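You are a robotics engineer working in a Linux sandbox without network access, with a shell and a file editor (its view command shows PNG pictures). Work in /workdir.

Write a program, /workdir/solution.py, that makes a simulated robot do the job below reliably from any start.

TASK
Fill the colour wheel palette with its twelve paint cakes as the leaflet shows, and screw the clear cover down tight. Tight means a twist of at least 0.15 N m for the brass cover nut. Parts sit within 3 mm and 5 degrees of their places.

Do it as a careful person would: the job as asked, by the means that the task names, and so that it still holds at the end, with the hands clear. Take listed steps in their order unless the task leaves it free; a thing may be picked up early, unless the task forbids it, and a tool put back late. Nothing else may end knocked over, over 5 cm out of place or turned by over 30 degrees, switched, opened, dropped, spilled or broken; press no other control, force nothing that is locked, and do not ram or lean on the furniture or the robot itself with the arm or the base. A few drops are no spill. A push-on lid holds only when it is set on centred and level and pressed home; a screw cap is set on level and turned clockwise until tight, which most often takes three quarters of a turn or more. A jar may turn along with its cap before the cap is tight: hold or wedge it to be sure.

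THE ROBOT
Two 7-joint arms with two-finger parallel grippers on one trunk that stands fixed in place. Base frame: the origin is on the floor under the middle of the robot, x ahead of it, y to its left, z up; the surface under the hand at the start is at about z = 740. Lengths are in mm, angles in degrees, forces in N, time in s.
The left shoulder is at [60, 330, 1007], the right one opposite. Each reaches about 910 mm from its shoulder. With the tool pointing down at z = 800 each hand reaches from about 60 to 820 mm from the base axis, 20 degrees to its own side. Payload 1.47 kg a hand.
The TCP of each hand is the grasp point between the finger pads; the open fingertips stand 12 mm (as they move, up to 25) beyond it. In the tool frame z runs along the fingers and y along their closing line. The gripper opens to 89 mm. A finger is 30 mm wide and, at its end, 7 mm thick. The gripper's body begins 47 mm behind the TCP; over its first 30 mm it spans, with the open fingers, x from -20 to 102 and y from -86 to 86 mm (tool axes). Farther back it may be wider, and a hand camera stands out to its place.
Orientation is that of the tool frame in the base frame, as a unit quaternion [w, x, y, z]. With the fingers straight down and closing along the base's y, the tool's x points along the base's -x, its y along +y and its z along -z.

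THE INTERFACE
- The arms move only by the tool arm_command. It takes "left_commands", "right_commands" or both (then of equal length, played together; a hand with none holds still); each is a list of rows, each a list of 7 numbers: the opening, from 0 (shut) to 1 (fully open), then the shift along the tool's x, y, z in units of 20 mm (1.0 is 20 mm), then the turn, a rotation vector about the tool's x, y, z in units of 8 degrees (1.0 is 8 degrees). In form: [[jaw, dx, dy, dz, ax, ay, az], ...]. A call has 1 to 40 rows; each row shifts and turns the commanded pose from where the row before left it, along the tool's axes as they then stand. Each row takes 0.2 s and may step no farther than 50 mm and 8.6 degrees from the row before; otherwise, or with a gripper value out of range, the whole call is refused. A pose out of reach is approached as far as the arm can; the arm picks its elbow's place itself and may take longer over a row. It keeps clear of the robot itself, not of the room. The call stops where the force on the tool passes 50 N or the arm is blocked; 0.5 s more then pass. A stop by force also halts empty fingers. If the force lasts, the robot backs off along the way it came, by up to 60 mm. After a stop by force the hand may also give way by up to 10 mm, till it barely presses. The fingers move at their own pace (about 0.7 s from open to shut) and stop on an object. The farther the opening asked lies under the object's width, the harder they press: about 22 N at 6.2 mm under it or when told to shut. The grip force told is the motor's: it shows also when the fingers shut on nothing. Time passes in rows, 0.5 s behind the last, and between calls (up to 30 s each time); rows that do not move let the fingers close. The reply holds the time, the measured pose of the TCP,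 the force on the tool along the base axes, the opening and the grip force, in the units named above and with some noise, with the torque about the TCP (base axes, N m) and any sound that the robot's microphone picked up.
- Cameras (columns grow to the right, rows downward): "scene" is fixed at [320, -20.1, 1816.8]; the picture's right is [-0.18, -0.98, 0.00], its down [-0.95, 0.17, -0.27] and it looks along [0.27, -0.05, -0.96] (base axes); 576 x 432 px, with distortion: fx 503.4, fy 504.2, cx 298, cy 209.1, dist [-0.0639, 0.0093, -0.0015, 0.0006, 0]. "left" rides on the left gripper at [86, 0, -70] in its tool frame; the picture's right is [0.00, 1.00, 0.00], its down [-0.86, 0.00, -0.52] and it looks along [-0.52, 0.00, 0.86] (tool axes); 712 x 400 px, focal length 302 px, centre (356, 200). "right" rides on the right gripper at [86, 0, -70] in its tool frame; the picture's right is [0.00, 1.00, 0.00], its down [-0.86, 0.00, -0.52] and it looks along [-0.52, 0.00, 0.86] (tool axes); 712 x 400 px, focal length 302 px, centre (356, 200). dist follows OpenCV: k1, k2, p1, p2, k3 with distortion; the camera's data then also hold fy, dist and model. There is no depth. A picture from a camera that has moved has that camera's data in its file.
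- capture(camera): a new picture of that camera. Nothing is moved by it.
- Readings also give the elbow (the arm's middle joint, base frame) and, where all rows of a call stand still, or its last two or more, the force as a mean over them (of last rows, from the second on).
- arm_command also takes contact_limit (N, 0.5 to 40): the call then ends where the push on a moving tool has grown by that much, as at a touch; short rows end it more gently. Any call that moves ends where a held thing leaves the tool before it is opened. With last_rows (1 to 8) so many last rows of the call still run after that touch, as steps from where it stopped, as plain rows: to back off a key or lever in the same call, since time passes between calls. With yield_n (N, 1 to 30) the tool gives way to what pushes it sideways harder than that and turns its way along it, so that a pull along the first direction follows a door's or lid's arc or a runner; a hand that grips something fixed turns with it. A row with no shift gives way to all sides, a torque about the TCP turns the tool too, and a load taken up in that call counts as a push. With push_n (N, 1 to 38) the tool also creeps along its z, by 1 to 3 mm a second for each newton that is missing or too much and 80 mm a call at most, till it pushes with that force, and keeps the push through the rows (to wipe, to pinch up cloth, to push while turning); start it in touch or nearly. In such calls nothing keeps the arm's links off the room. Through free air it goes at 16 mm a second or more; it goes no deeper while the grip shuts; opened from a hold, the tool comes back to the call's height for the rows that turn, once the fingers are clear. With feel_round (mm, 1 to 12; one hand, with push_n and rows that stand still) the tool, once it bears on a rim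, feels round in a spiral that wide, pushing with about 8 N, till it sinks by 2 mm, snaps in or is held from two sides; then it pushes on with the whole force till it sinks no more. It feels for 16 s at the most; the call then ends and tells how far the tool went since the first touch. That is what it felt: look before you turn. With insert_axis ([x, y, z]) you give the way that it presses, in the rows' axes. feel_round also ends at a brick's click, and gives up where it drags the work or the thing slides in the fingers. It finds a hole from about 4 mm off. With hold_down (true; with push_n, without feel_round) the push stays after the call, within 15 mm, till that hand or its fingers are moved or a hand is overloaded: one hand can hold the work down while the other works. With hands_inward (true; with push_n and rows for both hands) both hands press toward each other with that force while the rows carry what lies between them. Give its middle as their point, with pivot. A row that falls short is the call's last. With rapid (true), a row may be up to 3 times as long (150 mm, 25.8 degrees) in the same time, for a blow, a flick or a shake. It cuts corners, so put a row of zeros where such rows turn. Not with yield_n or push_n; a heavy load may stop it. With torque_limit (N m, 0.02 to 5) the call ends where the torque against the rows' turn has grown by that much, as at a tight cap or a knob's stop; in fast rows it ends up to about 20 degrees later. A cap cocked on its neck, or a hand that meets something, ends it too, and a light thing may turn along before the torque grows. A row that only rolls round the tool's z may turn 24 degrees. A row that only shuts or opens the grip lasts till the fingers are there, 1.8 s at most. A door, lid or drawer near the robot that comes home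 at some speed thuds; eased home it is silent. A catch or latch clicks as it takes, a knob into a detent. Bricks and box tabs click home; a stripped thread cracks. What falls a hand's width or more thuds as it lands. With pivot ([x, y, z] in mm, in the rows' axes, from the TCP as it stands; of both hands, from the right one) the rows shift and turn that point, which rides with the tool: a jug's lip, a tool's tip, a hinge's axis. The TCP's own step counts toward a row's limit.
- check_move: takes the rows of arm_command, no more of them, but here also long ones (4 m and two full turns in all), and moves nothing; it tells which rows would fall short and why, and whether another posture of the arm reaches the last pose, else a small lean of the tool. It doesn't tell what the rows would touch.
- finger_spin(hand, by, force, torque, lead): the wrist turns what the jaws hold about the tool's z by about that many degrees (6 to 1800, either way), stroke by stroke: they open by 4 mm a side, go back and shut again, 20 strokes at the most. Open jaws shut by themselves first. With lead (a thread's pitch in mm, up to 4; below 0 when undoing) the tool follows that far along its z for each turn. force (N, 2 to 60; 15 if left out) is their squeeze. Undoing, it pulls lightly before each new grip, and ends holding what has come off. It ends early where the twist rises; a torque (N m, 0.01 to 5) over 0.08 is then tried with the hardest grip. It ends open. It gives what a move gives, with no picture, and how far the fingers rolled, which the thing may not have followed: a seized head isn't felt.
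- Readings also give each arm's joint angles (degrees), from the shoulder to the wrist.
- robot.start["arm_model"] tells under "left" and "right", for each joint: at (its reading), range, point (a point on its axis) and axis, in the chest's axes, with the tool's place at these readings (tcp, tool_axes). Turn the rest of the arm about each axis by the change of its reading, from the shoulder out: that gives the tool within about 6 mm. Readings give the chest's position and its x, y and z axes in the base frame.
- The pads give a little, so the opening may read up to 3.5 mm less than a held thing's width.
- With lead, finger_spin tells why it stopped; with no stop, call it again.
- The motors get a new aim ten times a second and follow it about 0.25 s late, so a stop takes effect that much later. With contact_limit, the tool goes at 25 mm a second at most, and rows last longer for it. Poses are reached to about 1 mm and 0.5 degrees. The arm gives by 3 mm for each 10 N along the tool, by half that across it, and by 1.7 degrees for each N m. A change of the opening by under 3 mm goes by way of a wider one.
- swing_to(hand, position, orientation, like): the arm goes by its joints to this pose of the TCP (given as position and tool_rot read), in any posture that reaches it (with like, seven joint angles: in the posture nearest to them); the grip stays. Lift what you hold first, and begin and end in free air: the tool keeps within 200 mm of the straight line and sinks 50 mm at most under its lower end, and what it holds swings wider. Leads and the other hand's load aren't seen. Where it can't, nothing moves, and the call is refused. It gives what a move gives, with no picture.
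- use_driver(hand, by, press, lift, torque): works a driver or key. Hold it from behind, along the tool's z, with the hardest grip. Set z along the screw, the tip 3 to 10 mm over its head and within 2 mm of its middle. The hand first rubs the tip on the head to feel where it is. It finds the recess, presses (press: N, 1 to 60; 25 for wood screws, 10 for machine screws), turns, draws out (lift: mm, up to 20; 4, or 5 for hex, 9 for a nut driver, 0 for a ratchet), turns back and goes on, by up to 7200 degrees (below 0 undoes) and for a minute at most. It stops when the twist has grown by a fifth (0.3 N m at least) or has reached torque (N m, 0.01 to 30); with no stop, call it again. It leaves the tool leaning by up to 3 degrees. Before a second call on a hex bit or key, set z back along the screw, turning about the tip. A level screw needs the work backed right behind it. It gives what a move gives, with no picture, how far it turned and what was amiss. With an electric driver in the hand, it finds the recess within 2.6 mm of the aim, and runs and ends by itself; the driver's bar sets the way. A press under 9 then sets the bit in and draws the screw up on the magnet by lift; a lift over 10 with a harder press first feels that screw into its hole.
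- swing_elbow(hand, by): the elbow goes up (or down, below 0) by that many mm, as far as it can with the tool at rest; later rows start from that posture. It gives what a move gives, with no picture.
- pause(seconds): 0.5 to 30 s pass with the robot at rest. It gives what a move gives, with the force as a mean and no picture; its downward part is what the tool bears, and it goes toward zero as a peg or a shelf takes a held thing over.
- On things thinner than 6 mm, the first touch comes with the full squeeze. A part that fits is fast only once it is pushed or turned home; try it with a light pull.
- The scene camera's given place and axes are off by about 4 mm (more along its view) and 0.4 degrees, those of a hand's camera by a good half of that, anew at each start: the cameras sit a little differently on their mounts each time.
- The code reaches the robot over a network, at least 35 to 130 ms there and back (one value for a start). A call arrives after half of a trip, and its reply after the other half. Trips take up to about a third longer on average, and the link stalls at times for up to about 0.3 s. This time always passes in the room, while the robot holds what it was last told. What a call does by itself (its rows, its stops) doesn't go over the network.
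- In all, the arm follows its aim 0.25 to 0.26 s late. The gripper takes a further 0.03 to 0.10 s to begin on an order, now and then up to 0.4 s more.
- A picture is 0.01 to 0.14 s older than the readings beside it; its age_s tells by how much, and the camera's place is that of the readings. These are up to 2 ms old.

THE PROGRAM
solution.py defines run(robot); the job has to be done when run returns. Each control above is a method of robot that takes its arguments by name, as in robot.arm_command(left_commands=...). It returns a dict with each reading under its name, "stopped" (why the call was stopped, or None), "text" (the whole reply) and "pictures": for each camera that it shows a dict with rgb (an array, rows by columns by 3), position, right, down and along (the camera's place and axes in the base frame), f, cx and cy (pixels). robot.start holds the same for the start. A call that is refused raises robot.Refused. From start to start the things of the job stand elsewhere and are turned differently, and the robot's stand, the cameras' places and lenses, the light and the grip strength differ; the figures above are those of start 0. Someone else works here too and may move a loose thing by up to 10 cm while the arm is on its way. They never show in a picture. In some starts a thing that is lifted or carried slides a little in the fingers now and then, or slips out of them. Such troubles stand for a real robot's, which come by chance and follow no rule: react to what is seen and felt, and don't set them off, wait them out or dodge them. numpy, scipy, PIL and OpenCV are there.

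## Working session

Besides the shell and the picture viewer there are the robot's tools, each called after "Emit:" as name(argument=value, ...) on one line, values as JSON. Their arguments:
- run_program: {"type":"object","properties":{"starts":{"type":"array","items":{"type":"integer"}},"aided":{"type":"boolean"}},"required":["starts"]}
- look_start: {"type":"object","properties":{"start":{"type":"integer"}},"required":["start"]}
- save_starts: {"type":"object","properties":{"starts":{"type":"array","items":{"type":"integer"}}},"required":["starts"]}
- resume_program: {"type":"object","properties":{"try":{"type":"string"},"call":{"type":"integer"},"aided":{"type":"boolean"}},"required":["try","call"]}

Start 0 reads:
clock: 0.0
left_position: [513.4, 243.5, 1000.8]
left_tool_rot: [0.0, 0.0, 1.0, 0.0]
left_ft_force: [0.5, -0.3, -0.3]
left_torque: [0.0, 0.0, 0.0]
left_finger_gap: 88.9
left_finger_force: 0.0
left_joint angles: [10.0, -2.7, 0.8, 114.4, 0.0, 68.3, -169.2]
left_elbow: [97.0, 323.4, 1303.0]
right_position: [438.2, -149.1, 994.2]
right_tool_rot: [0.0, 0.0, 1.0, 0.0]
right_ft_force: [1.1, 0.1, 0.2]
right_torque: [-0.01, -0.01, -0.01]
right_finger_gap: 88.7
right_finger_force: 0.0
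right_joint angles: [83.5, -18.2, -52.2, 123.4, -15.4, 68.7, -141.6]
right_elbow: [95.4, -394.1, 1294.3]
chest position: [0.1, -0.1, 1006.9]
chest axes: [[1.0, 0.0004, 0.0], [-0.0004, 1.0, 0.0], [0.0, 0.0, 1.0]]
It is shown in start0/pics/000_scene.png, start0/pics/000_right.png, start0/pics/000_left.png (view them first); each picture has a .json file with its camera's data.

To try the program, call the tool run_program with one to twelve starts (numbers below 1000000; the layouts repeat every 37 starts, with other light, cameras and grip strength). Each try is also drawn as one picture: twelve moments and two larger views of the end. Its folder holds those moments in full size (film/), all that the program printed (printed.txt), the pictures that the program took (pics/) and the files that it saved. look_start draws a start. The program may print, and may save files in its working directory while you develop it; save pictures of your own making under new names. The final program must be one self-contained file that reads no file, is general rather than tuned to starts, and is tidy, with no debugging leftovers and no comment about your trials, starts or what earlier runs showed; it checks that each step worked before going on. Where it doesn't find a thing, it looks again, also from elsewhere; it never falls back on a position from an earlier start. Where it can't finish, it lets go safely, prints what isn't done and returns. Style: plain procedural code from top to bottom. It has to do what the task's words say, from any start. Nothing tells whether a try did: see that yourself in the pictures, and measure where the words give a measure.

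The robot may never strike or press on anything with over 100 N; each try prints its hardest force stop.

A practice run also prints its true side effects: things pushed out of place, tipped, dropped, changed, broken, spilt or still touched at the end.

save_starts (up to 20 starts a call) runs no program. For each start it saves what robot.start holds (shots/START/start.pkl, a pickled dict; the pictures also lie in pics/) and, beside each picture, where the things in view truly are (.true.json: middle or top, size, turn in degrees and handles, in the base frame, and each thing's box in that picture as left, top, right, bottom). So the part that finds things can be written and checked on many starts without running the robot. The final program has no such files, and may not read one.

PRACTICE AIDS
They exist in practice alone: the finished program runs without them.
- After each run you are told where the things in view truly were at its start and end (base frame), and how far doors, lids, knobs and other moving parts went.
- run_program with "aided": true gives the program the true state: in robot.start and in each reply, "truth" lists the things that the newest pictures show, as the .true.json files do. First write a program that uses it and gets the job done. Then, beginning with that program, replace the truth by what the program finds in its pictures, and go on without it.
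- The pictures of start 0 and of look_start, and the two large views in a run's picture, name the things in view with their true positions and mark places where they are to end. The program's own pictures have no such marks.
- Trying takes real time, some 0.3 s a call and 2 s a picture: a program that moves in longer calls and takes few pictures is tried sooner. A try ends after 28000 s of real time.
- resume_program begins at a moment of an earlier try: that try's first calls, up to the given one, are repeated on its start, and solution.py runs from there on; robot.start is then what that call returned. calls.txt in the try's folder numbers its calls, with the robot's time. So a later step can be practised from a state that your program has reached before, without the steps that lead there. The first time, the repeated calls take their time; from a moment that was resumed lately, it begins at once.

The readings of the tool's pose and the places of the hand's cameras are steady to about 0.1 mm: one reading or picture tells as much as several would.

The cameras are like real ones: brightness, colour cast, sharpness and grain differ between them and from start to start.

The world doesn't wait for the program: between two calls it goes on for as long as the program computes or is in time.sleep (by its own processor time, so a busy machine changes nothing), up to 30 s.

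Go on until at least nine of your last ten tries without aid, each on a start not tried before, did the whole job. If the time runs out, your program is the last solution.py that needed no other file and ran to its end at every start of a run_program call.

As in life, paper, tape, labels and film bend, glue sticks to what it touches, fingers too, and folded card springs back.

```bash
cd /workdir; ls -laR . | head -50; cat start0/pics/*.json
```

```text
.:
total 16
drwxr-xr-x  4 agent agent 4096 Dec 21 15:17 .
drwxr-xr-x 22 root  root  4096 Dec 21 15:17 ..
drwxr-xr-x  2 agent agent 4096 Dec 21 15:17 pics
drwxr-xr-x  3 agent agent 4096 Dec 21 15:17 start0

./pics:
total 8
drwxr-xr-x 2 agent agent 4096 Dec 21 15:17 .
drwxr-xr-x 4 agent agent 4096 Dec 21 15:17 ..

./start0:
total 12
drwxr-xr-x 3 agent agent 4096 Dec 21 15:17 .
drwxr-xr-x 4 agent agent 4096 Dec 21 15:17 ..
drwxr-xr-x 2 agent agent 4096 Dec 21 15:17 pics

./start0/pics:
total 1036
drwxr-xr-x 2 agent agent   4096 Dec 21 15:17 .
drwxr-xr-x 3 agent agent   4096 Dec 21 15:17 ..
-rw-r--r-- 1 agent agent    181 Jan  1  1970 000_left.json
-rw-r--r-- 1 agent agent 345501 Jan  1  1970 000_left.png
-rw-r--r-- 1 agent agent    195 Jan  1  1970 000_right.json
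-rw-r--r-- 1 agent agent 354516 Jan  1  1970 000_right.png
-rw-r--r-- 1 agent agent    276 Jan  1  1970 000_scene.json
-rw-r--r-- 1 agent agent 332954 Jan  1  1970 000_scene.png
{"position": [427.4, 243.6, 1070.9], "right": [0.0, 1.0, 0.0], "down": [0.8551, -0.0, 0.5186], "along": [0.5186, -0.0, -0.8551], "f": 302.3, "cx": 356.0, "cy": 200.0, "age_s": 0.04}{"position": [353.2, -149.9, 1064.7], "right": [-0.0001, 1.0, 0.0003], "down": [0.8551, -0.0001, 0.5186], "along": [0.5186, 0.0003, -0.8551], "f": 302.3, "cx": 356.0, "cy": 200.0, "age_s": 0.045}{"position": [320.0, -20.1, 1816.8], "right": [-0.1771, -0.9842, 0.0], "down": [-0.9469, 0.1703, -0.2726], "along": [0.2683, -0.0483, -0.9621], "f": 503.4, "cx": 298.0, "cy": 209.1, "fy": 504.2, "dist": [-0.0639, 0.0093, -0.0015, 0.0006, 0], "model": "radial", "age_s": 0.098}
```

View /workdir/start0/pics/000_scene.png

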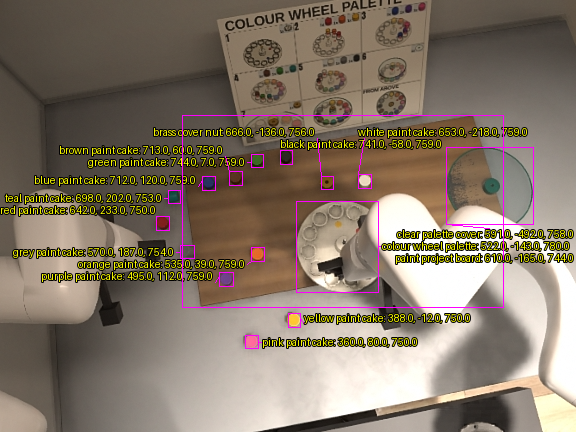

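View /workdir/start0/pics/000_right.png

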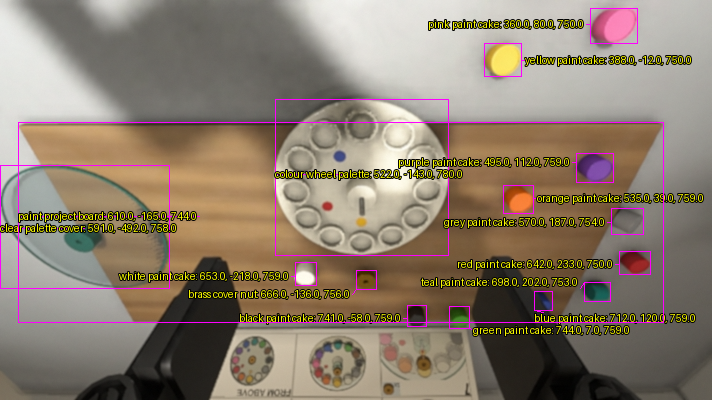

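View /workdir/start0/pics/000_left.png

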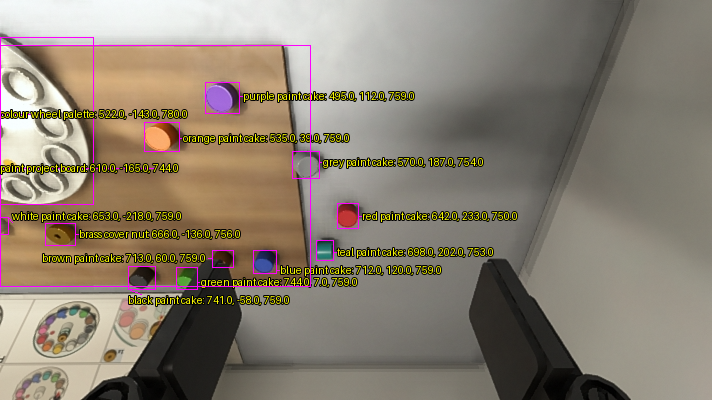

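Emit:
save_starts(starts=[0,1,2,3,4,5,6,7,8,9,10,11,12,13,14,15,16,17,18,19])

```text
shots/0: start.pkl, pics/000_scene.true.json, pics/000_right.true.json, pics/000_left.true.json
shots/1: start.pkl, pics/000_scene.true.json, pics/000_right.true.json, pics/000_left.true.json
shots/2: start.pkl, pics/000_scene.true.json, pics/000_right.true.json, pics/000_left.true.json
shots/3: start.pkl, pics/000_scene.true.json, pics/000_right.true.json, pics/000_left.true.json
shots/4: start.pkl, pics/000_scene.true.json, pics/000_right.true.json, pics/000_left.true.json
shots/5: start.pkl, pics/000_scene.true.json, pics/000_right.true.json, pics/000_left.true.json
shots/6: start.pkl, pics/000_scene.true.json, pics/000_right.true.json, pics/000_left.true.json
shots/7: start.pkl, pics/000_scene.true.json, pics/000_right.true.json, pics/000_left.true.json
shots/8: start.pkl, pics/000_scene.true.json, pics/000_right.true.json, pics/000_left.true.json
shots/9: start.pkl, pics/000_scene.true.json, pics/000_right.true.json, pics/000_left.true.json
shots/10: start.pkl, pics/000_scene.true.json, pics/000_right.true.json, pics/000_left.true.json
shots/11: start.pkl, pics/000_scene.true.json, pics/000_right.true.json, pics/000_left.true.json
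shots/12: start.pkl, pics/000_scene.true.json, pics/000_right.true.json, pics/000_left.true.json
shots/13: start.pkl, pics/000_scene.true.json, pics/000_right.true.json, pics/000_left.true.json
shots/14: start.pkl, pics/000_scene.true.json, pics/000_right.true.json, pics/000_left.true.json
shots/15: start.pkl, pics/000_scene.true.json, pics/000_right.true.json, pics/000_left.true.json
shots/16: start.pkl, pics/000_scene.true.json, pics/000_right.true.json, pics/000_left.true.json
shots/17: start.pkl, pics/000_scene.true.json, pics/000_right.true.json, pics/000_left.true.json
shots/18: start.pkl, pics/000_scene.true.json, pics/000_right.true.json, pics/000_left.true.json
shots/19: start.pkl, pics/000_scene.true.json, pics/000_right.true.json, pics/000_left.true.json
```

Emit:
look_start(start=1)

```text
clock: 0.0
left_position: [351.3, 172.8, 1097.3]
left_tool_rot: [0.0, 0.0, 1.0, 0.0]
left_ft_force: [-0.7, -0.1, -0.6]
left_torque: [-0.01, -0.04, 0.01]
left_finger_gap: 88.6
left_finger_force: 0.0
left_joint angles: [52.3, -29.9, -17.4, 121.9, -8.6, 86.9, -142.5]
left_elbow: [8.9, 420.5, 1287.1]
right_position: [442.3, -135.9, 1003.2]
right_tool_rot: [0.0, 0.0, 1.0, 0.0]
right_ft_force: [-0.9, -0.6, -0.2]
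right_torque: [-0.02, 0.0, -0.02]
right_finger_gap: 88.8
right_finger_force: 0.1
right_joint angles: [53.2, -10.0, -24.6, 120.7, -4.4, 68.5, -149.4]
right_elbow: [73.7, -345.6, 1304.8]
chest position: [-0.1, 0.0, 1006.9]
chest axes: [[1.0, 0.0, 0.0], [0.0, 1.0, 0.0], [0.0, 0.0, 1.0]]
pictures: runs/002_start1/pics/000_scene.png, runs/002_start1/pics/000_right.png, runs/002_start1/pics/000_left.png
```

```bash
cd /workdir; cat shots/0/pics/000_scene.true.json; echo; ls shots/0 shots/0/pics; python3 -c "
import pickle
d=pickle.load(open('shots/0/start.pkl','rb'))
for k,v in d.items():
    if k!='pictures': print(k,v)
print(d['pictures'].keys())
"; nproc; free -g; python3 -V; pip list 2>/dev/null
```

```text
{"time_s": 0.0, "things": [{"name": "colour wheel palette", "centre": [522.0, -143.0, 780.0], "size": [198.0, 198.0, 62.0], "yaw": -89.0, "tilt": 0, "foot_top_z": [749.0, 811.0], "box": [296, 201, 378, 292]}, {"name": "yellow paint cake", "centre": [388.0, -12.0, 750.0], "size": [26.0, 26.0, 20.0], "yaw": -146.0, "tilt": 0, "foot_top_z": [740.0, 760.0], "box": [288, 313, 300, 327]}, {"name": "orange paint cake", "centre": [535.0, 39.0, 759.0], "size": [26.0, 26.0, 20.0], "yaw": -73.0, "tilt": 0, "foot_top_z": [749.0, 769.0], "box": [251, 247, 264, 261]}, {"name": "red paint cake", "centre": [642.0, 233.0, 750.0], "size": [26.0, 26.0, 20.0], "yaw": 167.0, "tilt": 0, "foot_top_z": [740.0, 760.0], "box": [156, 216, 169, 230]}, {"name": "pink paint cake", "centre": [360.0, 80.0, 750.0], "size": [26.0, 26.0, 20.0], "yaw": -171.0, "tilt": 0, "foot_top_z": [740.0, 760.0], "box": [245, 335, 258, 348]}, {"name": "purple paint cake", "centre": [495.0, 112.0, 759.0], "size": [26.0, 26.0, 20.0], "yaw": 87.0, "tilt": 0, "foot_top_z": [749.0, 769.0], "box": [219, 272, 233, 286]}, {"name":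 "blue paint cake", "centre": [712.0, 120.0, 759.0], "size": [26.0, 26.0, 20.0], "yaw": 41.0, "tilt": 0, "foot_top_z": [749.0, 769.0], "box": [202, 176, 215, 190]}, {"name": "teal paint cake", "centre": [698.0, 202.0, 753.0], "size": [26.0, 26.0, 20.0], "yaw": -179.0, "tilt": 90, "foot_top_z": [738.0, 768.0], "box": [168, 190, 180, 203]}, {"name": "green paint cake", "centre": [744.0, 7.0, 759.0], "size": [26.0, 26.0, 20.0], "yaw": 6.0, "tilt": 0, "foot_top_z": [749.0, 769.0], "box": [251, 154, 263, 167]}, {"name": "brown paint cake", "centre": [713.0, 60.0, 759.0], "size": [26.0, 26.0, 20.0], "yaw": 2.0, "tilt": 0, "foot_top_z": [749.0, 769.0], "box": [229, 171, 242, 185]}, {"name": "black paint cake", "centre": [741.0, -58.0, 759.0], "size": [26.0, 26.0, 20.0], "yaw": -161.0, "tilt": 0, "foot_top_z": [749.0, 769.0], "box": [280, 150, 292, 164]}, {"name": "grey paint cake", "centre": [570.0, 187.0, 754.0], "size": [26.0, 26.0, 20.0], "yaw": 23.0, "tilt": 28, "foot_top_z": [737.0, 771.0], "box": [180, 245, 194, 258]}, {"name": "white paint cake", "centre": [653.0, -218.0, 759.0], "size": [26.0, 26.0, 20.0], "yaw": -73.0, "tilt": 0, "foot_top_z": [749.0, 769.0], "box": [358, 174, 371, 188]}, {"name": "clear palette cover", "centre": [591.0, -492.0, 758.0], "size": [192.0, 192.0, 19.0], "yaw": 1.0, "tilt": 0, "foot_top_z": [749.0, 768.0], "box": [446, 147, 533, 224]}, {"name": "brass cover nut", "centre": [666.0, -136.0, 756.0], "size": [28.0, 28.0, 14.0], "yaw": -44.0, "tilt": 0, "foot_top_z": [749.0, 763.0], "box": [321, 176, 333, 189]}, {"name": "paint project board", "centre": [610.0, -165.0, 744.0], "size": [680.0, 320.0, 9.0], "yaw": -90.0, "tilt": 0, "foot_top_z": [740.0, 749.0], "box": [182, 115, 503, 307]}]}
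shots/0:
pics
start.pkl

shots/0/pics:
000_left.json
000_left.png
000_left.true.json
000_right.json
000_right.png
000_right.true.json
000_scene.json
000_scene.png
000_scene.true.json
stopped None
text clock: 0.0
left_position: [513.4, 243.5, 1000.8]
left_tool_rot: [0.0, 0.0, 1.0, 0.0]
left_ft_force: [0.5, -0.3, -0.3]
left_torque: [0.0, 0.0, 0.0]
left_finger_gap: 88.9
left_finger_force: 0.0
left_joint angles: [10.0, -2.7, 0.8, 114.4, 0.0, 68.3, -169.2]
left_elbow: [97.0, 323.4, 1303.0]
right_position: [438.2, -149.1, 994.2]
right_tool_rot: [0.0, 0.0, 1.0, 0.0]
right_ft_force: [1.1, 0.1, 0.2]
right_torque: [-0.01, -0.01, -0.01]
right_finger_gap: 88.7
right_finger_force: 0.0
right_joint angles: [83.5, -18.2, -52.2, 123.4, -15.4, 68.7, -141.6]
right_elbow: [95.4, -394.1, 1294.3]
chest position: [0.1, -0.1, 1006.9]
chest axes: [[1.0, 0.0004, 0.0], [-0.0004, 1.0, 0.0], [0.0, 0.0, 1.0]]
clock 0.0
left_position [513.4, 243.5, 1000.8]
left_tool_rot [0.0, 0.0, 1.0, 0.0]
left_ft_force [0.5, -0.3, -0.3]
left_torque [0.0, 0.0, 0.0]
left_finger_gap 88.9
left_finger_force 0.0
left_joint angles [10.0, -2.7, 0.8, 114.4, 0.0, 68.3, -169.2]
left_elbow [97.0, 323.4, 1303.0]
right_position [438.2, -149.1, 994.2]
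right_tool_rot [0.0, 0.0, 1.0, 0.0]
right_ft_force [1.1, 0.1, 0.2]
right_torque [-0.01, -0.01, -0.01]
right_finger_gap 88.7
right_finger_force 0.0
right_joint angles [83.5, -18.2, -52.2, 123.4, -15.4, 68.7, -141.6]
right_elbow [95.4, -394.1, 1294.3]
chest position [0.1, -0.1, 1006.9]
chest axes [[1.0, 0.0004, 0.0], [-0.0004, 1.0, 0.0], [0.0, 0.0, 1.0]]
arm_model {'left': {'at': [10.0, -2.68, 0.8, 114.37, 0.04, 68.31, -169.19], 'range': [[-175.0, 175.0], [-116.0, 118.0], [-175.0, 175.0], [-3.0, 181.0], [-175.0, 175.0], [-95.0, 178.0], [-175.0, 175.0]], 'point': [[60.0, 330.0, 0.0], [60.0, 330.0, 0.0], [46.5, 332.4, 292.7], [98.0, 322.6, 295.1], [438.8, 257.6, 240.6], [438.8, 257.6, 240.6], [513.4, 243.4, 143.6]], 'axis': [[0.0, 0.0, -1.0], [0.1737, 0.9848, 0.0], [0.0461, -0.0081, -0.9989], [0.1874, 0.9823, 0.0007], [-0.9128, 0.1739, 0.3695], [0.1871, 0.9823, 0.0], [-0.0001, 0.0, 1.0]], 'slides': [False, False, False, False, False, False, False], 'tcp': [513.5, 243.4, -6.2], 'tool_axes': [[-1.0, -0.0004, -0.0001], [-0.0004, 1.0, 0.0], [0.0001, 0.0, -1.0]]}, 'right': {'at': [83.49, -18.23, -52.23, 123.38, -15.4, 68.75, -141.62], 'range': [[-175.0, 175.0], [-116.0, 118.0], [-175.0, 175.0], [-3.0, 181.0], [-175.0, 175.0], [-95.0, 178.0], [-175.0, 175.0]], 'point': [[60.0, -330.0, 0.0], [60.0, -330.0, 0.0], [49.6, -421.1, 278.3], [94.3, -395.4, 288.4], [378.5, -196.5, 233.9], [378.5, -196.5, 233.9], [438.0, -149.3, 136.9]], 'axis': [[0.0, 0.0, 1.0], [-0.9936, 0.1133, 0.0], [-0.0355, -0.3109, 0.9498], [-0.5235, 0.8153, 0.2473], [0.7304, 0.5789, -0.3624], [-0.6212, 0.7837, -0.0001], [0.0001, -0.0001, -1.0]], 'slides': [False, False, False, False, False, False, False], 'tcp': [438.0, -149.3, -12.9], 'tool_axes': [[-1.0, -0.0004, -0.0001], [-0.0004, 1.0, -0.0001], [0.0001, -0.0001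, -1.0]]}}
dict_keys(['scene', 'right', 'left'])
2
               total        used        free      shared  buff/cache   available
Mem:               3           0           3           0           0           3
Swap:              0           0           0
Python 3.13.15
```

View /workdir/runs/002_start1/pics/000_scene.png

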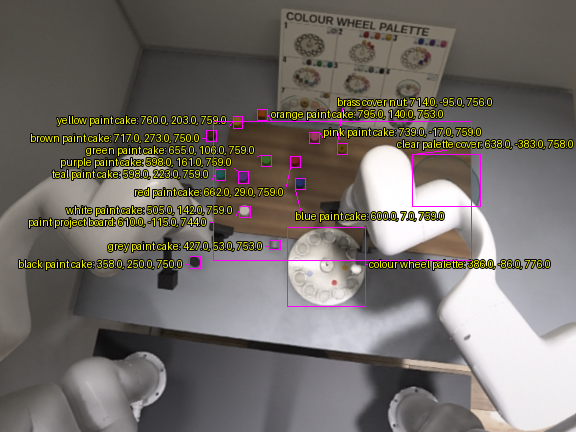

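View /workdir/runs/002_start1/pics/000_right.png

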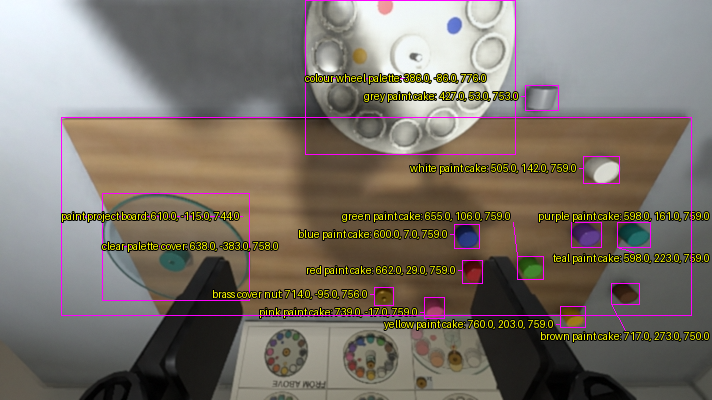

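Emit:
save_starts(starts=[20,21,22,23,24,25,26,27,28,29,30,31,32,33,34,35,36])

```text
shots/20: start.pkl, pics/000_scene.true.json, pics/000_right.true.json, pics/000_left.true.json
shots/21: start.pkl, pics/000_scene.true.json, pics/000_right.true.json, pics/000_left.true.json
shots/22: start.pkl, pics/000_scene.true.json, pics/000_right.true.json, pics/000_left.true.json
shots/23: start.pkl, pics/000_scene.true.json, pics/000_right.true.json, pics/000_left.true.json
shots/24: start.pkl, pics/000_scene.true.json, pics/000_right.true.json, pics/000_left.true.json
shots/25: start.pkl, pics/000_scene.true.json, pics/000_right.true.json, pics/000_left.true.json
shots/26: start.pkl, pics/000_scene.true.json, pics/000_right.true.json, pics/000_left.true.json
shots/27: start.pkl, pics/000_scene.true.json, pics/000_right.true.json, pics/000_left.true.json
shots/28: start.pkl, pics/000_scene.true.json, pics/000_right.true.json, pics/000_left.true.json
shots/29: start.pkl, pics/000_scene.true.json, pics/000_right.true.json, pics/000_left.true.json
shots/30: start.pkl, pics/000_scene.true.json, pics/000_right.true.json, pics/000_left.true.json
shots/31: start.pkl, pics/000_scene.true.json, pics/000_right.true.json, pics/000_left.true.json
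shots/32: start.pkl, pics/000_scene.true.json, pics/000_right.true.json, pics/000_left.true.json
shots/33: start.pkl, pics/000_scene.true.json, pics/000_right.true.json, pics/000_left.true.json
shots/34: start.pkl, pics/000_scene.true.json, pics/000_right.true.json, pics/000_left.true.json
shots/35: start.pkl, pics/000_scene.true.json, pics/000_right.true.json, pics/000_left.true.json
shots/36: start.pkl, pics/000_scene.true.json, pics/000_right.true.json, pics/000_left.true.json
```

```bash
cd /workdir; cat > truth.py <<'E'
import json,glob
def truth(s):
    T={}
    for c in ('left','right','scene'):
        for t in json.load(open(f'/workdir/shots/{s}/pics/000_{c}.true.json'))['things']:
            T[t['name']]=t
    return T
E
python3 -c "
from truth import *
for s in range(37):
    T=truth(s)
    print('==',s,len(T))
    for n in ['colour wheel palette','clear palette cover','brass cover nut','paint project board']:
        if n in T:
            t=T[n];print('  ',n,t['centre'],t['size'],t['yaw'],t['tilt'],t['foot_top_z'])
    print('   tilted:',[(n.split()[0],t['tilt'],t['centre']) for n,t in T.items() if 'cake' in n and t['tilt']>0])
    print('   other:',[n for n in T if 'cake' not in n and n not in ['colour wheel palette','clear palette cover','brass cover nut','paint project board']])
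"
```

```text
== 0 16
   colour wheel palette [522.0, -143.0, 780.0] [198.0, 198.0, 62.0] -89.0 0 [749.0, 811.0]
   clear palette cover [591.0, -492.0, 758.0] [192.0, 192.0, 19.0] 1.0 0 [749.0, 768.0]
   brass cover nut [666.0, -136.0, 756.0] [28.0, 28.0, 14.0] -44.0 0 [749.0, 763.0]
   paint project board [610.0, -165.0, 744.0] [680.0, 320.0, 9.0] -90.0 0 [740.0, 749.0]
   tilted: [('teal', 90, [698.0, 202.0, 753.0]), ('grey', 28, [570.0, 187.0, 754.0])]
   other: []
== 1 16
   colour wheel palette [386.0, -86.0, 776.0] [198.0, 198.0, 62.0] -179.0 3 [740.0, 813.0]
   clear palette cover [638.0, -383.0, 758.0] [192.0, 192.0, 19.0] 76.0 0 [749.0, 768.0]
   brass cover nut [714.0, -95.0, 756.0] [28.0, 28.0, 14.0] 125.0 0 [749.0, 763.0]
   paint project board [610.0, -115.0, 744.0] [680.0, 320.0, 9.0] -90.0 0 [740.0, 749.0]
   tilted: [('orange', 90, [795.0, 140.0, 753.0]), ('grey', 90, [427.0, 53.0, 753.0])]
   other: []
== 2 16
   colour wheel palette [600.0, -144.0, 780.0] [198.0, 198.0, 62.0] 172.0 0 [749.0, 811.0]
   clear palette cover [630.0, -456.0, 758.0] [192.0, 192.0, 19.0] 77.0 0 [749.0, 768.0]
   brass cover nut [535.0, -298.0, 756.0] [28.0, 28.0, 14.0] 77.0 0 [749.0, 763.0]
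   paint project board [610.0, -165.0, 744.0] [680.0, 320.0, 9.0] -90.0 0 [740.0, 749.0]
   tilted: [('red', 90, [424.0, 171.0, 753.0])]
   other: []
== 3 16
   colour wheel palette [570.0, -165.0, 780.0] [198.0, 198.0, 62.0] -90.0 0 [749.0, 811.0]
   clear palette cover [513.0, -431.0, 758.0] [192.0, 192.0, 19.0] 88.0 0 [749.0, 768.0]
   brass cover nut [709.0, -263.0, 756.0] [28.0, 28.0, 14.0] 12.0 0 [749.0, 763.0]
   paint project board [610.0, -165.0, 744.0] [680.0, 320.0, 9.0] -90.0 0 [740.0, 749.0]
   tilted: [('yellow', 28, [439.0, -84.0, 754.0]), ('blue', 90, [797.0, 136.0, 753.0])]
   other: []
== 4 15
   colour wheel palette [656.0, -53.0, 780.0] [198.0, 198.0, 62.0] 89.0 0 [749.0, 811.0]
   clear palette cover [709.0, -396.0, 758.0] [192.0, 192.0, 19.0] 149.0 0 [749.0, 768.0]
   brass cover nut [643.0, -234.0, 756.0] [28.0, 28.0, 14.0] 175.0 0 [749.0, 763.0]
   tilted: [('teal', 90, [573.0, 300.0, 753.0])]
   other: []
== 5 16
   colour wheel palette [625.0, -160.0, 780.0] [198.0, 198.0, 62.0] 4.0 0 [749.0, 811.0]
   clear palette cover [611.0, -463.0, 758.0] [192.0, 192.0, 19.0] -141.0 0 [749.0, 768.0]
   brass cover nut [560.0, 29.0, 756.0] [28.0, 28.0, 14.0] -159.0 0 [749.0, 763.0]
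   paint project board [610.0, -165.0, 744.0] [680.0, 320.0, 9.0] -90.0 0 [740.0, 749.0]
   tilted: [('green', 29, [590.0, 187.0, 754.0])]
   other: []
== 6 16
   colour wheel palette [611.0, -148.0, 780.0] [198.0, 198.0, 62.0] -1.0 0 [749.0, 811.0]
   clear palette cover [537.0, -453.0, 758.0] [192.0, 192.0, 19.0] -79.0 0 [749.0, 768.0]
   brass cover nut [460.0, -179.0, 756.0] [28.0, 28.0, 14.0] 41.0 0 [749.0, 763.0]
   paint project board [610.0, -165.0, 744.0] [680.0, 320.0, 9.0] -90.0 0 [740.0, 749.0]
   tilted: [('pink', 31, [440.0, -10.0, 754.0])]
   other: []
== 7 16
   colour wheel palette [570.0, -165.0, 780.0] [198.0, 198.0, 62.0] -90.0 0 [749.0, 811.0]
   clear palette cover [638.0, -464.0, 758.0] [192.0, 192.0, 19.0] 167.0 0 [749.0, 768.0]
   brass cover nut [731.0, -88.0, 756.0] [28.0, 28.0, 14.0] 9.0 0 [749.0, 763.0]
   paint project board [610.0, -165.0, 744.0] [680.0, 320.0, 9.0] -90.0 0 [740.0, 749.0]
   tilted: []
   other: []
== 8 16
   colour wheel palette [518.0, -142.0, 780.0] [198.0, 198.0, 62.0] 83.0 0 [749.0, 811.0]
   clear palette cover [643.0, -463.0, 758.0] [192.0, 192.0, 19.0] 0.0 0 [749.0, 768.0]
   brass cover nut [574.0, -334.0, 756.0] [28.0, 28.0, 14.0] 27.0 0 [749.0, 763.0]
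   paint project board [610.0, -165.0, 744.0] [680.0, 320.0, 9.0] -90.0 0 [740.0, 749.0]
   tilted: [('teal', 90, [425.0, 5.0, 753.0])]
   other: []
== 9 16
   colour wheel palette [460.0, -213.0, 780.0] [198.0, 198.0, 62.0] 6.0 0 [749.0, 811.0]
   clear palette cover [647.0, -464.0, 758.0] [192.0, 192.0, 19.0] -91.0 0 [749.0, 768.0]
   brass cover nut [482.0, -376.0, 756.0] [28.0, 28.0, 14.0] 147.0 0 [749.0, 763.0]
   paint project board [610.0, -165.0, 744.0] [680.0, 320.0, 9.0] -90.0 0 [740.0, 749.0]
   tilted: [('brown', 24, [436.0, 168.0, 754.0])]
   other: []
== 10 16
   colour wheel palette [605.0, -42.0, 780.0] [198.0, 198.0, 62.0] 86.0 0 [749.0, 811.0]
   clear palette cover [655.0, -396.0, 758.0] [192.0, 192.0, 19.0] 55.0 0 [749.0, 768.0]
   brass cover nut [397.0, -145.0, 747.0] [28.0, 28.0, 14.0] -67.0 0 [740.0, 754.0]
   paint project board [660.0, -65.0, 744.0] [680.0, 320.0, 9.0] -90.0 0 [740.0, 749.0]
   tilted: [('yellow', 33, [490.0, 101.0, 755.0])]
   other: []
== 11 16
   colour wheel palette [570.0, -115.0, 780.0] [198.0, 198.0, 62.0] -90.0 0 [749.0, 811.0]
   clear palette cover [648.0, -418.0, 758.0] [192.0, 192.0, 19.0] 105.0 0 [749.0, 768.0]
   brass cover nut [498.0, -289.0, 756.0] [28.0, 28.0, 14.0] 90.0 0 [749.0, 763.0]
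   paint project board [610.0, -115.0, 744.0] [680.0, 320.0, 9.0] -90.0 0 [740.0, 749.0]
   tilted: [('red', 32, [593.0, 235.0, 755.0]), ('pink', 32, [440.0, 72.0, 755.0]), ('teal', 31, [439.0, -101.0, 754.0]), ('brown', 28, [531.0, 236.0, 754.0])]
   other: []
== 12 16
   colour wheel palette [671.0, -138.0, 780.0] [198.0, 198.0, 62.0] -94.0 0 [749.0, 811.0]
   clear palette cover [665.0, -404.0, 758.0] [192.0, 192.0, 19.0] 171.0 0 [749.0, 768.0]
   brass cover nut [504.0, 55.0, 756.0] [28.0, 28.0, 14.0] 151.0 0 [749.0, 763.0]
   paint project board [660.0, -115.0, 744.0] [680.0, 320.0, 9.0] -90.0 0 [740.0, 749.0]
   tilted: [('yellow', 24, [796.0, 239.0, 754.0]), ('blue', 24, [592.0, 239.0, 754.0])]
   other: []
== 13 16
   colour wheel palette [639.0, -160.0, 780.0] [198.0, 198.0, 62.0] -16.0 0 [749.0, 811.0]
   clear palette cover [541.0, -433.0, 758.0] [192.0, 192.0, 19.0] 41.0 0 [749.0, 768.0]
   brass cover nut [470.0, -254.0, 756.0] [28.0, 28.0, 14.0] -147.0 0 [749.0, 763.0]
   paint project board [610.0, -165.0, 744.0] [680.0, 320.0, 9.0] -90.0 0 [740.0, 749.0]
   tilted: []
   other: []
== 14 16
   colour wheel palette [569.0, -155.0, 780.0] [198.0, 198.0, 62.0] -90.0 0 [749.0, 811.0]
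   clear palette cover [662.0, -441.0, 758.0] [192.0, 192.0, 19.0] 178.0 0 [749.0, 768.0]
   brass cover nut [440.0, -321.0, 751.0] [28.0, 28.0, 14.0] -134.0 39 [733.0, 769.0]
   paint project board [609.0, -155.0, 744.0] [680.0, 320.0, 9.0] -90.0 0 [740.0, 749.0]
   tilted: [('yellow', 90, [623.0, 204.0, 753.0]), ('white', 31, [441.0, 140.0, 754.0])]
   other: []
== 15 16
   colour wheel palette [541.0, -141.0, 780.0] [198.0, 198.0, 62.0] 2.0 0 [749.0, 811.0]
   clear palette cover [600.0, -470.0, 758.0] [192.0, 192.0, 19.0] -31.0 0 [749.0, 768.0]
   brass cover nut [391.0, -84.0, 747.0] [28.0, 28.0, 14.0] 93.0 0 [740.0, 754.0]
   paint project board [610.0, -165.0, 744.0] [680.0, 320.0, 9.0] -90.0 0 [740.0, 749.0]
   tilted: [('blue', 27, [488.0, 187.0, 754.0])]
   other: []
== 16 16
   colour wheel palette [570.0, -165.0, 780.0] [198.0, 198.0, 62.0] -90.0 0 [749.0, 811.0]
   clear palette cover [582.0, -467.0, 758.0] [192.0, 192.0, 19.0] -12.0 0 [749.0, 768.0]
   brass cover nut [409.0, -273.0, 747.0] [28.0, 28.0, 14.0] -74.0 0 [740.0, 754.0]
   paint project board [610.0, -165.0, 744.0] [680.0, 320.0, 9.0] -90.0 0 [740.0, 749.0]
   tilted: []
   other: []
== 17 16
   colour wheel palette [570.0, -165.0, 780.0] [198.0, 198.0, 62.0] -90.0 0 [749.0, 811.0]
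   clear palette cover [517.0, -443.0, 758.0] [192.0, 192.0, 19.0] -130.0 0 [749.0, 768.0]
   brass cover nut [394.0, -239.0, 747.0] [28.0, 28.0, 14.0] -59.0 0 [740.0, 754.0]
   paint project board [610.0, -165.0, 744.0] [680.0, 320.0, 9.0] -90.0 0 [740.0, 749.0]
   tilted: []
   other: []
== 18 16
   colour wheel palette [619.0, -146.0, 780.0] [198.0, 198.0, 62.0] -179.0 0 [749.0, 811.0]
   clear palette cover [517.0, -400.0, 758.0] [192.0, 192.0, 19.0] -108.0 0 [749.0, 768.0]
   brass cover nut [348.0, -194.0, 747.0] [28.0, 28.0, 14.0] -163.0 0 [740.0, 754.0]
   paint project board [610.0, -165.0, 744.0] [680.0, 320.0, 9.0] -90.0 0 [740.0, 749.0]
   tilted: [('purple', 90, [433.0, -168.0, 753.0]), ('grey', 90, [753.0, 202.0, 753.0])]
   other: []
== 19 16
   colour wheel palette [549.0, -161.0, 780.0] [198.0, 198.0, 62.0] 92.0 0 [749.0, 811.0]
   clear palette cover [596.0, -489.0, 758.0] [192.0, 192.0, 19.0] 118.0 0 [749.0, 768.0]
   brass cover nut [387.0, -153.0, 747.0] [28.0, 28.0, 14.0] -163.0 0 [740.0, 754.0]
   paint project board [610.0, -165.0, 744.0] [680.0, 320.0, 9.0] -90.0 0 [740.0, 749.0]
   tilted: []
   other: []
== 20 16
   colour wheel palette [686.0, -184.0, 780.0] [198.0, 198.0, 62.0] 89.0 0 [749.0, 811.0]
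   clear palette cover [646.0, -456.0, 758.0] [192.0, 192.0, 19.0] 59.0 0 [749.0, 768.0]
   brass cover nut [403.0, -97.0, 747.0] [28.0, 28.0, 14.0] 10.0 0 [740.0, 754.0]
   paint project board [660.0, -165.0, 744.0] [680.0, 320.0, 9.0] -90.0 0 [740.0, 749.0]
   tilted: []
   other: []
== 21 16
   colour wheel palette [570.0, -115.0, 780.0] [198.0, 198.0, 62.0] -90.0 0 [749.0, 811.0]
   clear palette cover [647.0, -371.0, 758.0] [192.0, 192.0, 19.0] 103.0 0 [749.0, 768.0]
   brass cover nut [411.0, -185.0, 747.0] [28.0, 28.0, 14.0] 9.0 0 [740.0, 754.0]
   paint project board [610.0, -115.0, 744.0] [680.0, 320.0, 9.0] -90.0 0 [740.0, 749.0]
   tilted: []
   other: []
== 22 16
   colour wheel palette [570.0, -65.0, 780.0] [198.0, 198.0, 62.0] -90.0 0 [749.0, 811.0]
   clear palette cover [562.0, -365.0, 758.0] [192.0, 192.0, 19.0] 119.0 0 [749.0, 768.0]
   brass cover nut [398.0, 23.0, 747.0] [28.0, 28.0, 14.0] 66.0 0 [740.0, 754.0]
   paint project board [610.0, -65.0, 744.0] [680.0, 320.0, 9.0] -90.0 0 [740.0, 749.0]
   tilted: []
   other: []
== 23 15
   colour wheel palette [620.0, -115.0, 780.0] [198.0, 198.0, 62.0] -90.0 0 [749.0, 811.0]
   clear palette cover [706.0, -405.0, 758.0] [192.0, 192.0, 19.0] -10.0 0 [749.0, 768.0]
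   brass cover nut [527.0, -353.0, 756.0] [28.0, 28.0, 14.0] -39.0 0 [749.0, 763.0]
   tilted: [('orange', 32, [696.0, 235.0, 754.0])]
   other: []
== 24 16
   colour wheel palette [570.0, -165.0, 780.0] [198.0, 198.0, 62.0] -90.0 0 [749.0, 811.0]
   clear palette cover [506.0, -447.0, 758.0] [192.0, 192.0, 19.0] 86.0 0 [749.0, 768.0]
   brass cover nut [736.0, -241.0, 756.0] [28.0, 28.0, 14.0] -16.0 0 [749.0, 763.0]
   paint project board [610.0, -165.0, 744.0] [680.0, 320.0, 9.0] -90.0 0 [740.0, 749.0]
   tilted: [('blue', 90, [423.0, -38.0, 753.0]), ('teal', 26, [437.0, -259.0, 754.0])]
   other: []
== 25 16
   colour wheel palette [570.0, -165.0, 780.0] [198.0, 198.0, 62.0] -90.0 0 [749.0, 811.0]
   clear palette cover [585.0, -452.0, 758.0] [192.0, 192.0, 19.0] 78.0 0 [749.0, 768.0]
   brass cover nut [385.0, -157.0, 747.0] [28.0, 28.0, 14.0] 97.0 0 [740.0, 754.0]
   paint project board [610.0, -165.0, 744.0] [680.0, 320.0, 9.0] -90.0 0 [740.0, 749.0]
   tilted: [('orange', 30, [439.0, 62.0, 754.0]), ('black', 90, [419.0, 156.0, 753.0]), ('grey', 90, [422.0, 10.0, 753.0])]
   other: []
== 26 16
   colour wheel palette [620.0, -165.0, 780.0] [198.0, 198.0, 62.0] -90.0 0 [749.0, 811.0]
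   clear palette cover [649.0, -422.0, 758.0] [192.0, 192.0, 19.0] 93.0 0 [749.0, 768.0]
   brass cover nut [454.0, -158.0, 747.0] [28.0, 28.0, 14.0] -150.0 0 [740.0, 754.0]
   paint project board [660.0, -165.0, 744.0] [680.0, 320.0, 9.0] -90.0 0 [740.0, 749.0]
   tilted: []
   other: []
== 27 16
   colour wheel palette [570.0, -165.0, 780.0] [198.0, 198.0, 62.0] -90.0 0 [749.0, 811.0]
   clear palette cover [608.0, -464.0, 758.0] [192.0, 192.0, 19.0] -4.0 0 [749.0, 768.0]
   brass cover nut [465.0, -412.0, 756.0] [28.0, 28.0, 14.0] 81.0 0 [749.0, 763.0]
   paint project board [610.0, -165.0, 744.0] [680.0, 320.0, 9.0] -90.0 0 [740.0, 749.0]
   tilted: [('yellow', 90, [422.0, 38.0, 753.0])]
   other: []
== 28 16
   colour wheel palette [570.0, -165.0, 780.0] [198.0, 198.0, 62.0] -90.0 0 [749.0, 811.0]
   clear palette cover [635.0, -441.0, 758.0] [192.0, 192.0, 19.0] -72.0 0 [749.0, 768.0]
   brass cover nut [396.0, -238.0, 747.0] [28.0, 28.0, 14.0] -1.0 0 [740.0, 754.0]
   paint project board [610.0, -165.0, 744.0] [680.0, 320.0, 9.0] -90.0 0 [740.0, 749.0]
   tilted: [('blue', 27, [674.0, 188.0, 754.0])]
   other: []
== 29 16
   colour wheel palette [396.0, -89.0, 777.0] [198.0, 198.0, 62.0] -104.0 4 [738.0, 815.0]
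   clear palette cover [610.0, -476.0, 758.0] [192.0, 192.0, 19.0] 11.0 0 [749.0, 768.0]
   brass cover nut [361.0, -250.0, 747.0] [28.0, 28.0, 14.0] -102.0 0 [740.0, 754.0]
   paint project board [610.0, -165.0, 744.0] [680.0, 320.0, 9.0] -90.0 0 [740.0, 749.0]
   tilted: [('red', 30, [604.0, 186.0, 754.0])]
   other: []
== 30 16
   colour wheel palette [570.0, -165.0, 780.0] [198.0, 198.0, 62.0] -90.0 0 [749.0, 811.0]
   clear palette cover [636.0, -442.0, 758.0] [192.0, 192.0, 19.0] 72.0 0 [749.0, 768.0]
   brass cover nut [442.0, -298.0, 751.0] [28.0, 28.0, 14.0] 54.0 40 [733.0, 769.0]
   paint project board [610.0, -165.0, 744.0] [680.0, 320.0, 9.0] -90.0 0 [740.0, 749.0]
   tilted: [('pink', 90, [427.0, -28.0, 753.0]), ('green', 90, [499.0, 201.0, 753.0])]
   other: []
== 31 16
   colour wheel palette [497.0, -32.0, 780.0] [198.0, 198.0, 62.0] 89.0 0 [749.0, 811.0]
   clear palette cover [567.0, -373.0, 758.0] [192.0, 192.0, 19.0] 24.0 0 [749.0, 768.0]
   brass cover nut [718.0, -8.0, 756.0] [28.0, 28.0, 14.0] -115.0 0 [749.0, 763.0]
   paint project board [610.0, -65.0, 744.0] [680.0, 320.0, 9.0] -90.0 0 [740.0, 749.0]
   tilted: [('pink', 32, [570.0, 285.0, 755.0]), ('purple', 32, [440.0, 203.0, 755.0])]
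   other: []
== 32 16
   colour wheel palette [570.0, -165.0, 780.0] [198.0, 198.0, 62.0] -90.0 0 [749.0, 811.0]
   clear palette cover [599.0, -457.0, 758.0] [192.0, 192.0, 19.0] -113.0 0 [749.0, 768.0]
   brass cover nut [370.0, -50.0, 747.0] [28.0, 28.0, 14.0] 176.0 0 [740.0, 754.0]
   paint project board [610.0, -165.0, 744.0] [680.0, 320.0, 9.0] -90.0 0 [740.0, 749.0]
   tilted: [('purple', 90, [600.0, 204.0, 753.0]), ('black', 27, [690.0, 187.0, 754.0])]
   other: []
== 33 16
   colour wheel palette [570.0, 35.0, 780.0] [198.0, 198.0, 62.0] -90.0 0 [749.0, 811.0]
   clear palette cover [582.0, -260.0, 758.0] [192.0, 192.0, 19.0] 102.0 0 [749.0, 768.0]
   brass cover nut [509.0, 202.0, 756.0] [28.0, 28.0, 14.0] 169.0 0 [749.0, 763.0]
   paint project board [610.0, 35.0, 744.0] [680.0, 320.0, 9.0] -90.0 0 [740.0, 749.0]
   tilted: []
   other: []
== 34 16
   colour wheel palette [620.0, -65.0, 780.0] [198.0, 198.0, 62.0] -90.0 0 [749.0, 811.0]
   clear palette cover [693.0, -377.0, 758.0] [192.0, 192.0, 19.0] -111.0 0 [749.0, 768.0]
   brass cover nut [427.0, -203.0, 747.0] [28.0, 28.0, 14.0] -109.0 0 [740.0, 754.0]
   paint project board [660.0, -65.0, 744.0] [680.0, 320.0, 9.0] -90.0 0 [740.0, 749.0]
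   tilted: [('teal', 31, [721.0, 286.0, 754.0])]
   other: []
== 35 16
   colour wheel palette [570.0, -186.0, 780.0] [198.0, 198.0, 62.0] -89.0 0 [749.0, 811.0]
   clear palette cover [552.0, -482.0, 758.0] [192.0, 192.0, 19.0] 84.0 0 [749.0, 768.0]
   brass cover nut [630.0, -312.0, 756.0] [28.0, 28.0, 14.0] -93.0 0 [749.0, 763.0]
   paint project board [610.0, -186.0, 744.0] [680.0, 320.0, 9.0] -89.0 0 [740.0, 749.0]
   tilted: [('pink', 90, [512.0, 181.0, 753.0]), ('green', 32, [637.0, 164.0, 755.0])]
   other: []
== 36 16
   colour wheel palette [570.0, -165.0, 780.0] [198.0, 198.0, 62.0] -90.0 0 [749.0, 811.0]
   clear palette cover [582.0, -465.0, 758.0] [192.0, 192.0, 19.0] 112.0 0 [749.0, 768.0]
   brass cover nut [348.0, -220.0, 747.0] [28.0, 28.0, 14.0] -113.0 0 [740.0, 754.0]
   paint project board [610.0, -165.0, 744.0] [680.0, 320.0, 9.0] -90.0 0 [740.0, 749.0]
   tilted: [('green', 90, [650.0, 201.0, 753.0])]
   other: []
```

```bash
cd /workdir; python3 -c "
from truth import *
import numpy as np, pickle
from PIL import Image
for s in range(37):
    T=truth(s)
    C=np.array([t['centre'] for n,t in T.items() if 'cake' in n])
    D=np.linalg.norm(C[:,None,:2]-C[None,:,:2],axis=2)+np.eye(len(C))*999
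    p=np.array(T['colour wheel palette']['centre'])
    d=pickle.load(open(f'shots/{s}/start.pkl','rb'))
    print(s,len(C),C.min(0),C.max(0),'mind %.0f'%D.min(),'pal %.0f'%np.linalg.norm(C[:,:2]-p[:2],axis=1).min(), d['left_position'],d['right_position'],d['pictures']['scene']['position'],d['chest position'])
ims=[Image.open(f'shots/{s}/pics/000_scene.png') for s in range(2,11)]
W=Image.new('RGB',(576*3,432*3))
for i,m in enumerate(ims): W.paste(m,(i%3*576,i//3*432))
W.save('/tmp/a.png')
"
```

```text
0 12 [ 360. -218.  750.] [744. 233. 759.] mind 60 pal 151 [513.4, 243.5, 1000.8] [438.2, -149.1, 994.2] [ 320.   -20.1 1816.8] [0.1, -0.1, 1006.9]
1 12 [358. -17. 750.] [795. 273. 759.] mind 62 pal 145 [351.3, 172.8, 1097.3] [442.3, -135.9, 1003.2] [ 186.6  -44.2 1843.4] [-0.1, 0.0, 1006.9]
2 12 [ 346. -181.  750.] [765. 270. 759.] mind 48 pal 184 [385.1, 256.4, 1089.0] [429.5, -172.7, 1076.4] [ 230.9  148.9 1820.3] [-0.0, -0.0, 1007.1]
3 12 [ 347. -114.  750.] [797. 228. 759.] mind 66 pal 152 [356.6, 162.1, 1091.3] [433.3, -163.1, 1052.6] [ 345.9   -7.  1770.9] [0.0, 0.0, 1007.0]
4 12 [389. -30. 750.] [857. 333. 759.] mind 53 pal 154 [392.0, 245.9, 1056.8] [382.3, -84.2, 1071.2] [ 430.6  -18.1 1871.6] [0.1, -0.0, 1007.1]
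5 12 [ 348. -206.  750.] [745. 245. 759.] mind 65 pal 179 [437.7, 150.1, 1036.1] [604.8, -231.7, 989.5] [ 269.  -185.7 1830.6] [-0.1, -0.3, 1007.1]
6 12 [ 315. -207.  750.] [751. 257. 759.] mind 54 pal 151 [429.0, 173.4, 1019.3] [416.6, -259.1, 1066.5] [ 182.2 -184.4 1848.1] [0.1, -0.1, 1007.0]
7 12 [ 290. -163.  750.] [746. 249. 759.] mind 55 pal 154 [420.2, 194.2, 1046.8] [421.0, -192.3, 1018.0] [ 149.4  -89.2 1821.2] [-0.0, -0.0, 1007.0]
8 12 [ 323. -192.  750.] [731. 242. 759.] mind 58 pal 174 [483.7, 207.0, 990.4] [373.6, -116.8, 1096.8] [  70.  -335.6 2116.3] [0.0, -0.0, 1007.1]
9 12 [405. -99. 750.] [814. 219. 759.] mind 51 pal 188 [443.7, 131.5, 1021.1] [398.7, -235.0, 1090.7] [ 344.5 -294.8 1843.2] [0.0, -0.0, 1006.8]
10 12 [ 414. -160.  750.] [794. 353. 759.] mind 51 pal 182 [393.3, 244.3, 1091.3] [381.9, -87.9, 1096.6] [ 372.8 -235.3 1851.1] [-0.1, -0.2, 1007.1]
11 12 [ 318. -179.  750.] [739. 236. 759.] mind 47 pal 132 [404.7, 224.8, 1054.0] [451.9, -99.3, 1049.2] [ 349.9 -157.7 1842.7] [-0.1, 0.1, 1007.2]
12 12 [ 392. -139.  750.] [806. 239. 759.] mind 49 pal 135 [501.5, 208.5, 997.3] [440.5, -142.2, 1007.9] [ 269.9  -54.1 1845.7] [-0.1, 0.0, 1007.0]
13 12 [ 342. -198.  750.] [759. 223. 759.] mind 56 pal 173 [380.5, 92.3, 1088.9] [409.0, -216.7, 1097.3] [ -29.8 -195.  2135.8] [-0.2, -0.1, 1007.0]
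14 12 [ 363. -184.  750.] [743. 255. 759.] mind 59 pal 165 [416.9, 200.7, 1057.9] [370.4, -127.1, 1096.1] [  39.5 -207.7 2193.5] [-0.1, -0.0, 1007.1]
15 12 [ 304. -297.  750.] [755. 229. 759.] mind 66 pal 148 [434.4, 159.3, 1055.1] [431.3, -167.7, 1026.0] [ 286.7 -244.7 1913.8] [0.0, 0.2, 1007.0]
16 12 [299. -25. 750.] [816. 211. 759.] mind 58 pal 168 [493.6, 276.2, 991.8] [418.2, -198.0, 1057.7] [ 162.5  143.5 2184.7] [-0.1, 0.0, 1007.0]
17 12 [ 359. -145.  750.] [747. 223. 759.] mind 79 pal 137 [426.6, 179.1, 1078.3] [405.5, -223.0, 1038.2] [ 146.2 -111.8 1807.2] [0.1, -0.0, 1006.9]
18 12 [ 331. -216.  750.] [753. 213. 759.] mind 44 pal 140 [475.2, 203.3, 993.7] [406.6, -221.0, 1033.4] [ -41.7 -139.4 2102.4] [0.2, 0.3, 1006.9]
19 12 [ 319. -168.  750.] [753. 263. 759.] mind 54 pal 153 [373.4, 117.7, 1067.6] [419.9, -195.1, 1044.9] [ 296.2  209.8 1856.4] [-0.1, -0.0, 1006.9]
20 12 [ 325. -247.  750.] [783. 207. 759.] mind 61 pal 155 [453.7, 91.0, 1046.9] [384.2, -257.5, 1078.8] [ 189.5 -200.1 2199. ] [0.1, 0.0, 1007.0]
21 12 [ 283. -137.  750.] [824. 311. 759.] mind 64 pal 130 [483.6, 271.8, 1008.7] [434.8, -159.3, 1057.1] [ 218.   -25.5 1810. ] [-0.2, -0.1, 1006.9]
22 12 [ 312. -159.  750.] [751. 302. 759.] mind 52 pal 155 [444.3, 130.4, 1001.9] [428.4, -175.1, 1078.3] [ 149.8  350.8 2159.8] [0.1, 0.1, 1007.0]
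23 12 [ 338. -136.  750.] [773. 235. 759.] mind 53 pal 148 [421.4, 191.0, 1068.0] [370.9, -125.7, 1093.0] [ 415.8   29.9 1830.3] [-0.0, -0.2, 1007.0]
24 12 [ 306. -259.  750.] [819. 253. 759.] mind 48 pal 138 [435.8, 155.6, 1054.8] [444.4, -129.1, 995.9] [ 271.1 -213.5 1793.9] [-0.1, -0.1, 1007.0]
25 12 [ 375. -143.  750.] [758. 172. 759.] mind 55 pal 138 [450.6, 105.4, 1009.0] [428.1, -176.3, 1023.9] [ 252.1 -868.1 1404.2] [0.0, -0.1, 1007.0]
26 12 [313. -93. 750.] [785. 172. 759.] mind 56 pal 153 [426.8, 178.4, 1011.3] [470.4, -187.8, 993.3] [ 204.1  -43.5 2172.9] [-0.1, -0.1, 1006.8]
27 12 [ 367. -315.  750.] [746. 228. 759.] mind 49 pal 145 [387.4, 57.0, 1070.2] [381.5, -262.0, 1096.5] [ 356.9 -215.6 1833.8] [-0.1, -0.2, 1007.2]
28 12 [ 380. -164.  750.] [740. 225. 759.] mind 46 pal 146 [416.1, 202.5, 1083.5] [422.0, -190.1, 1064.9] [ 106.2 -133.7 1829.2] [-0.1, 0.1, 1006.9]
29 12 [ 362. -225.  750.] [760. 265. 759.] mind 45 pal 190 [477.9, 127.7, 993.3] [391.5, -246.4, 1074.6] [ 310.2 -208.2 1890.6] [-0.0, 0.1, 1007.1]
30 12 [ 344. -199.  750.] [725. 219. 759.] mind 65 pal 137 [433.6, 161.6, 1063.7] [405.5, -222.6, 1090.2] [  16.3 -178.5 2167.5] [-0.0, 0.1, 1007.0]
31 12 [ 333. -213.  750.] [754. 285. 759.] mind 46 pal 152 [419.9, 194.2, 1014.5] [433.7, -161.9, 1069.1] [  64.1   76.9 2099.1] [-0.1, 0.0, 1007.1]
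32 12 [ 363. -251.  750.] [768. 233. 759.] mind 52 pal 148 [425.7, 181.4, 1076.4] [502.3, -279.7, 1001.4] [ 227.3 -196.8 1873.7] [-0.0, 0.0, 1006.9]
33 12 [ 335. -106.  750.] [758. 445. 759.] mind 65 pal 151 [389.3, 250.3, 1081.5] [444.8, -127.9, 989.4] [ 347.8   24.9 1855.2] [0.1, 0.0, 1007.1]
34 12 [ 418. -162.  750.] [789. 355. 759.] mind 47 pal 160 [432.2, 165.4, 1016.1] [426.1, -180.5, 1040.8] [ 238.8 -438.  2125.9] [-0.1, -0.1, 1007.0]
35 12 [ 305. -196.  750.] [809. 181. 759.] mind 55 pal 157 [465.8, 171.8, 1045.2] [362.8, -147.9, 1092.0] [ 303.7 -300.2 1908.9] [-0.0, -0.2, 1006.8]
36 12 [ 328. -210.  750.] [747. 224. 759.] mind 65 pal 172 [374.1, 115.8, 1068.9] [424.3, -184.4, 1036.7] [ 189.6  -42.3 1852.8] [-0.2, 0.1, 1007.0]
```

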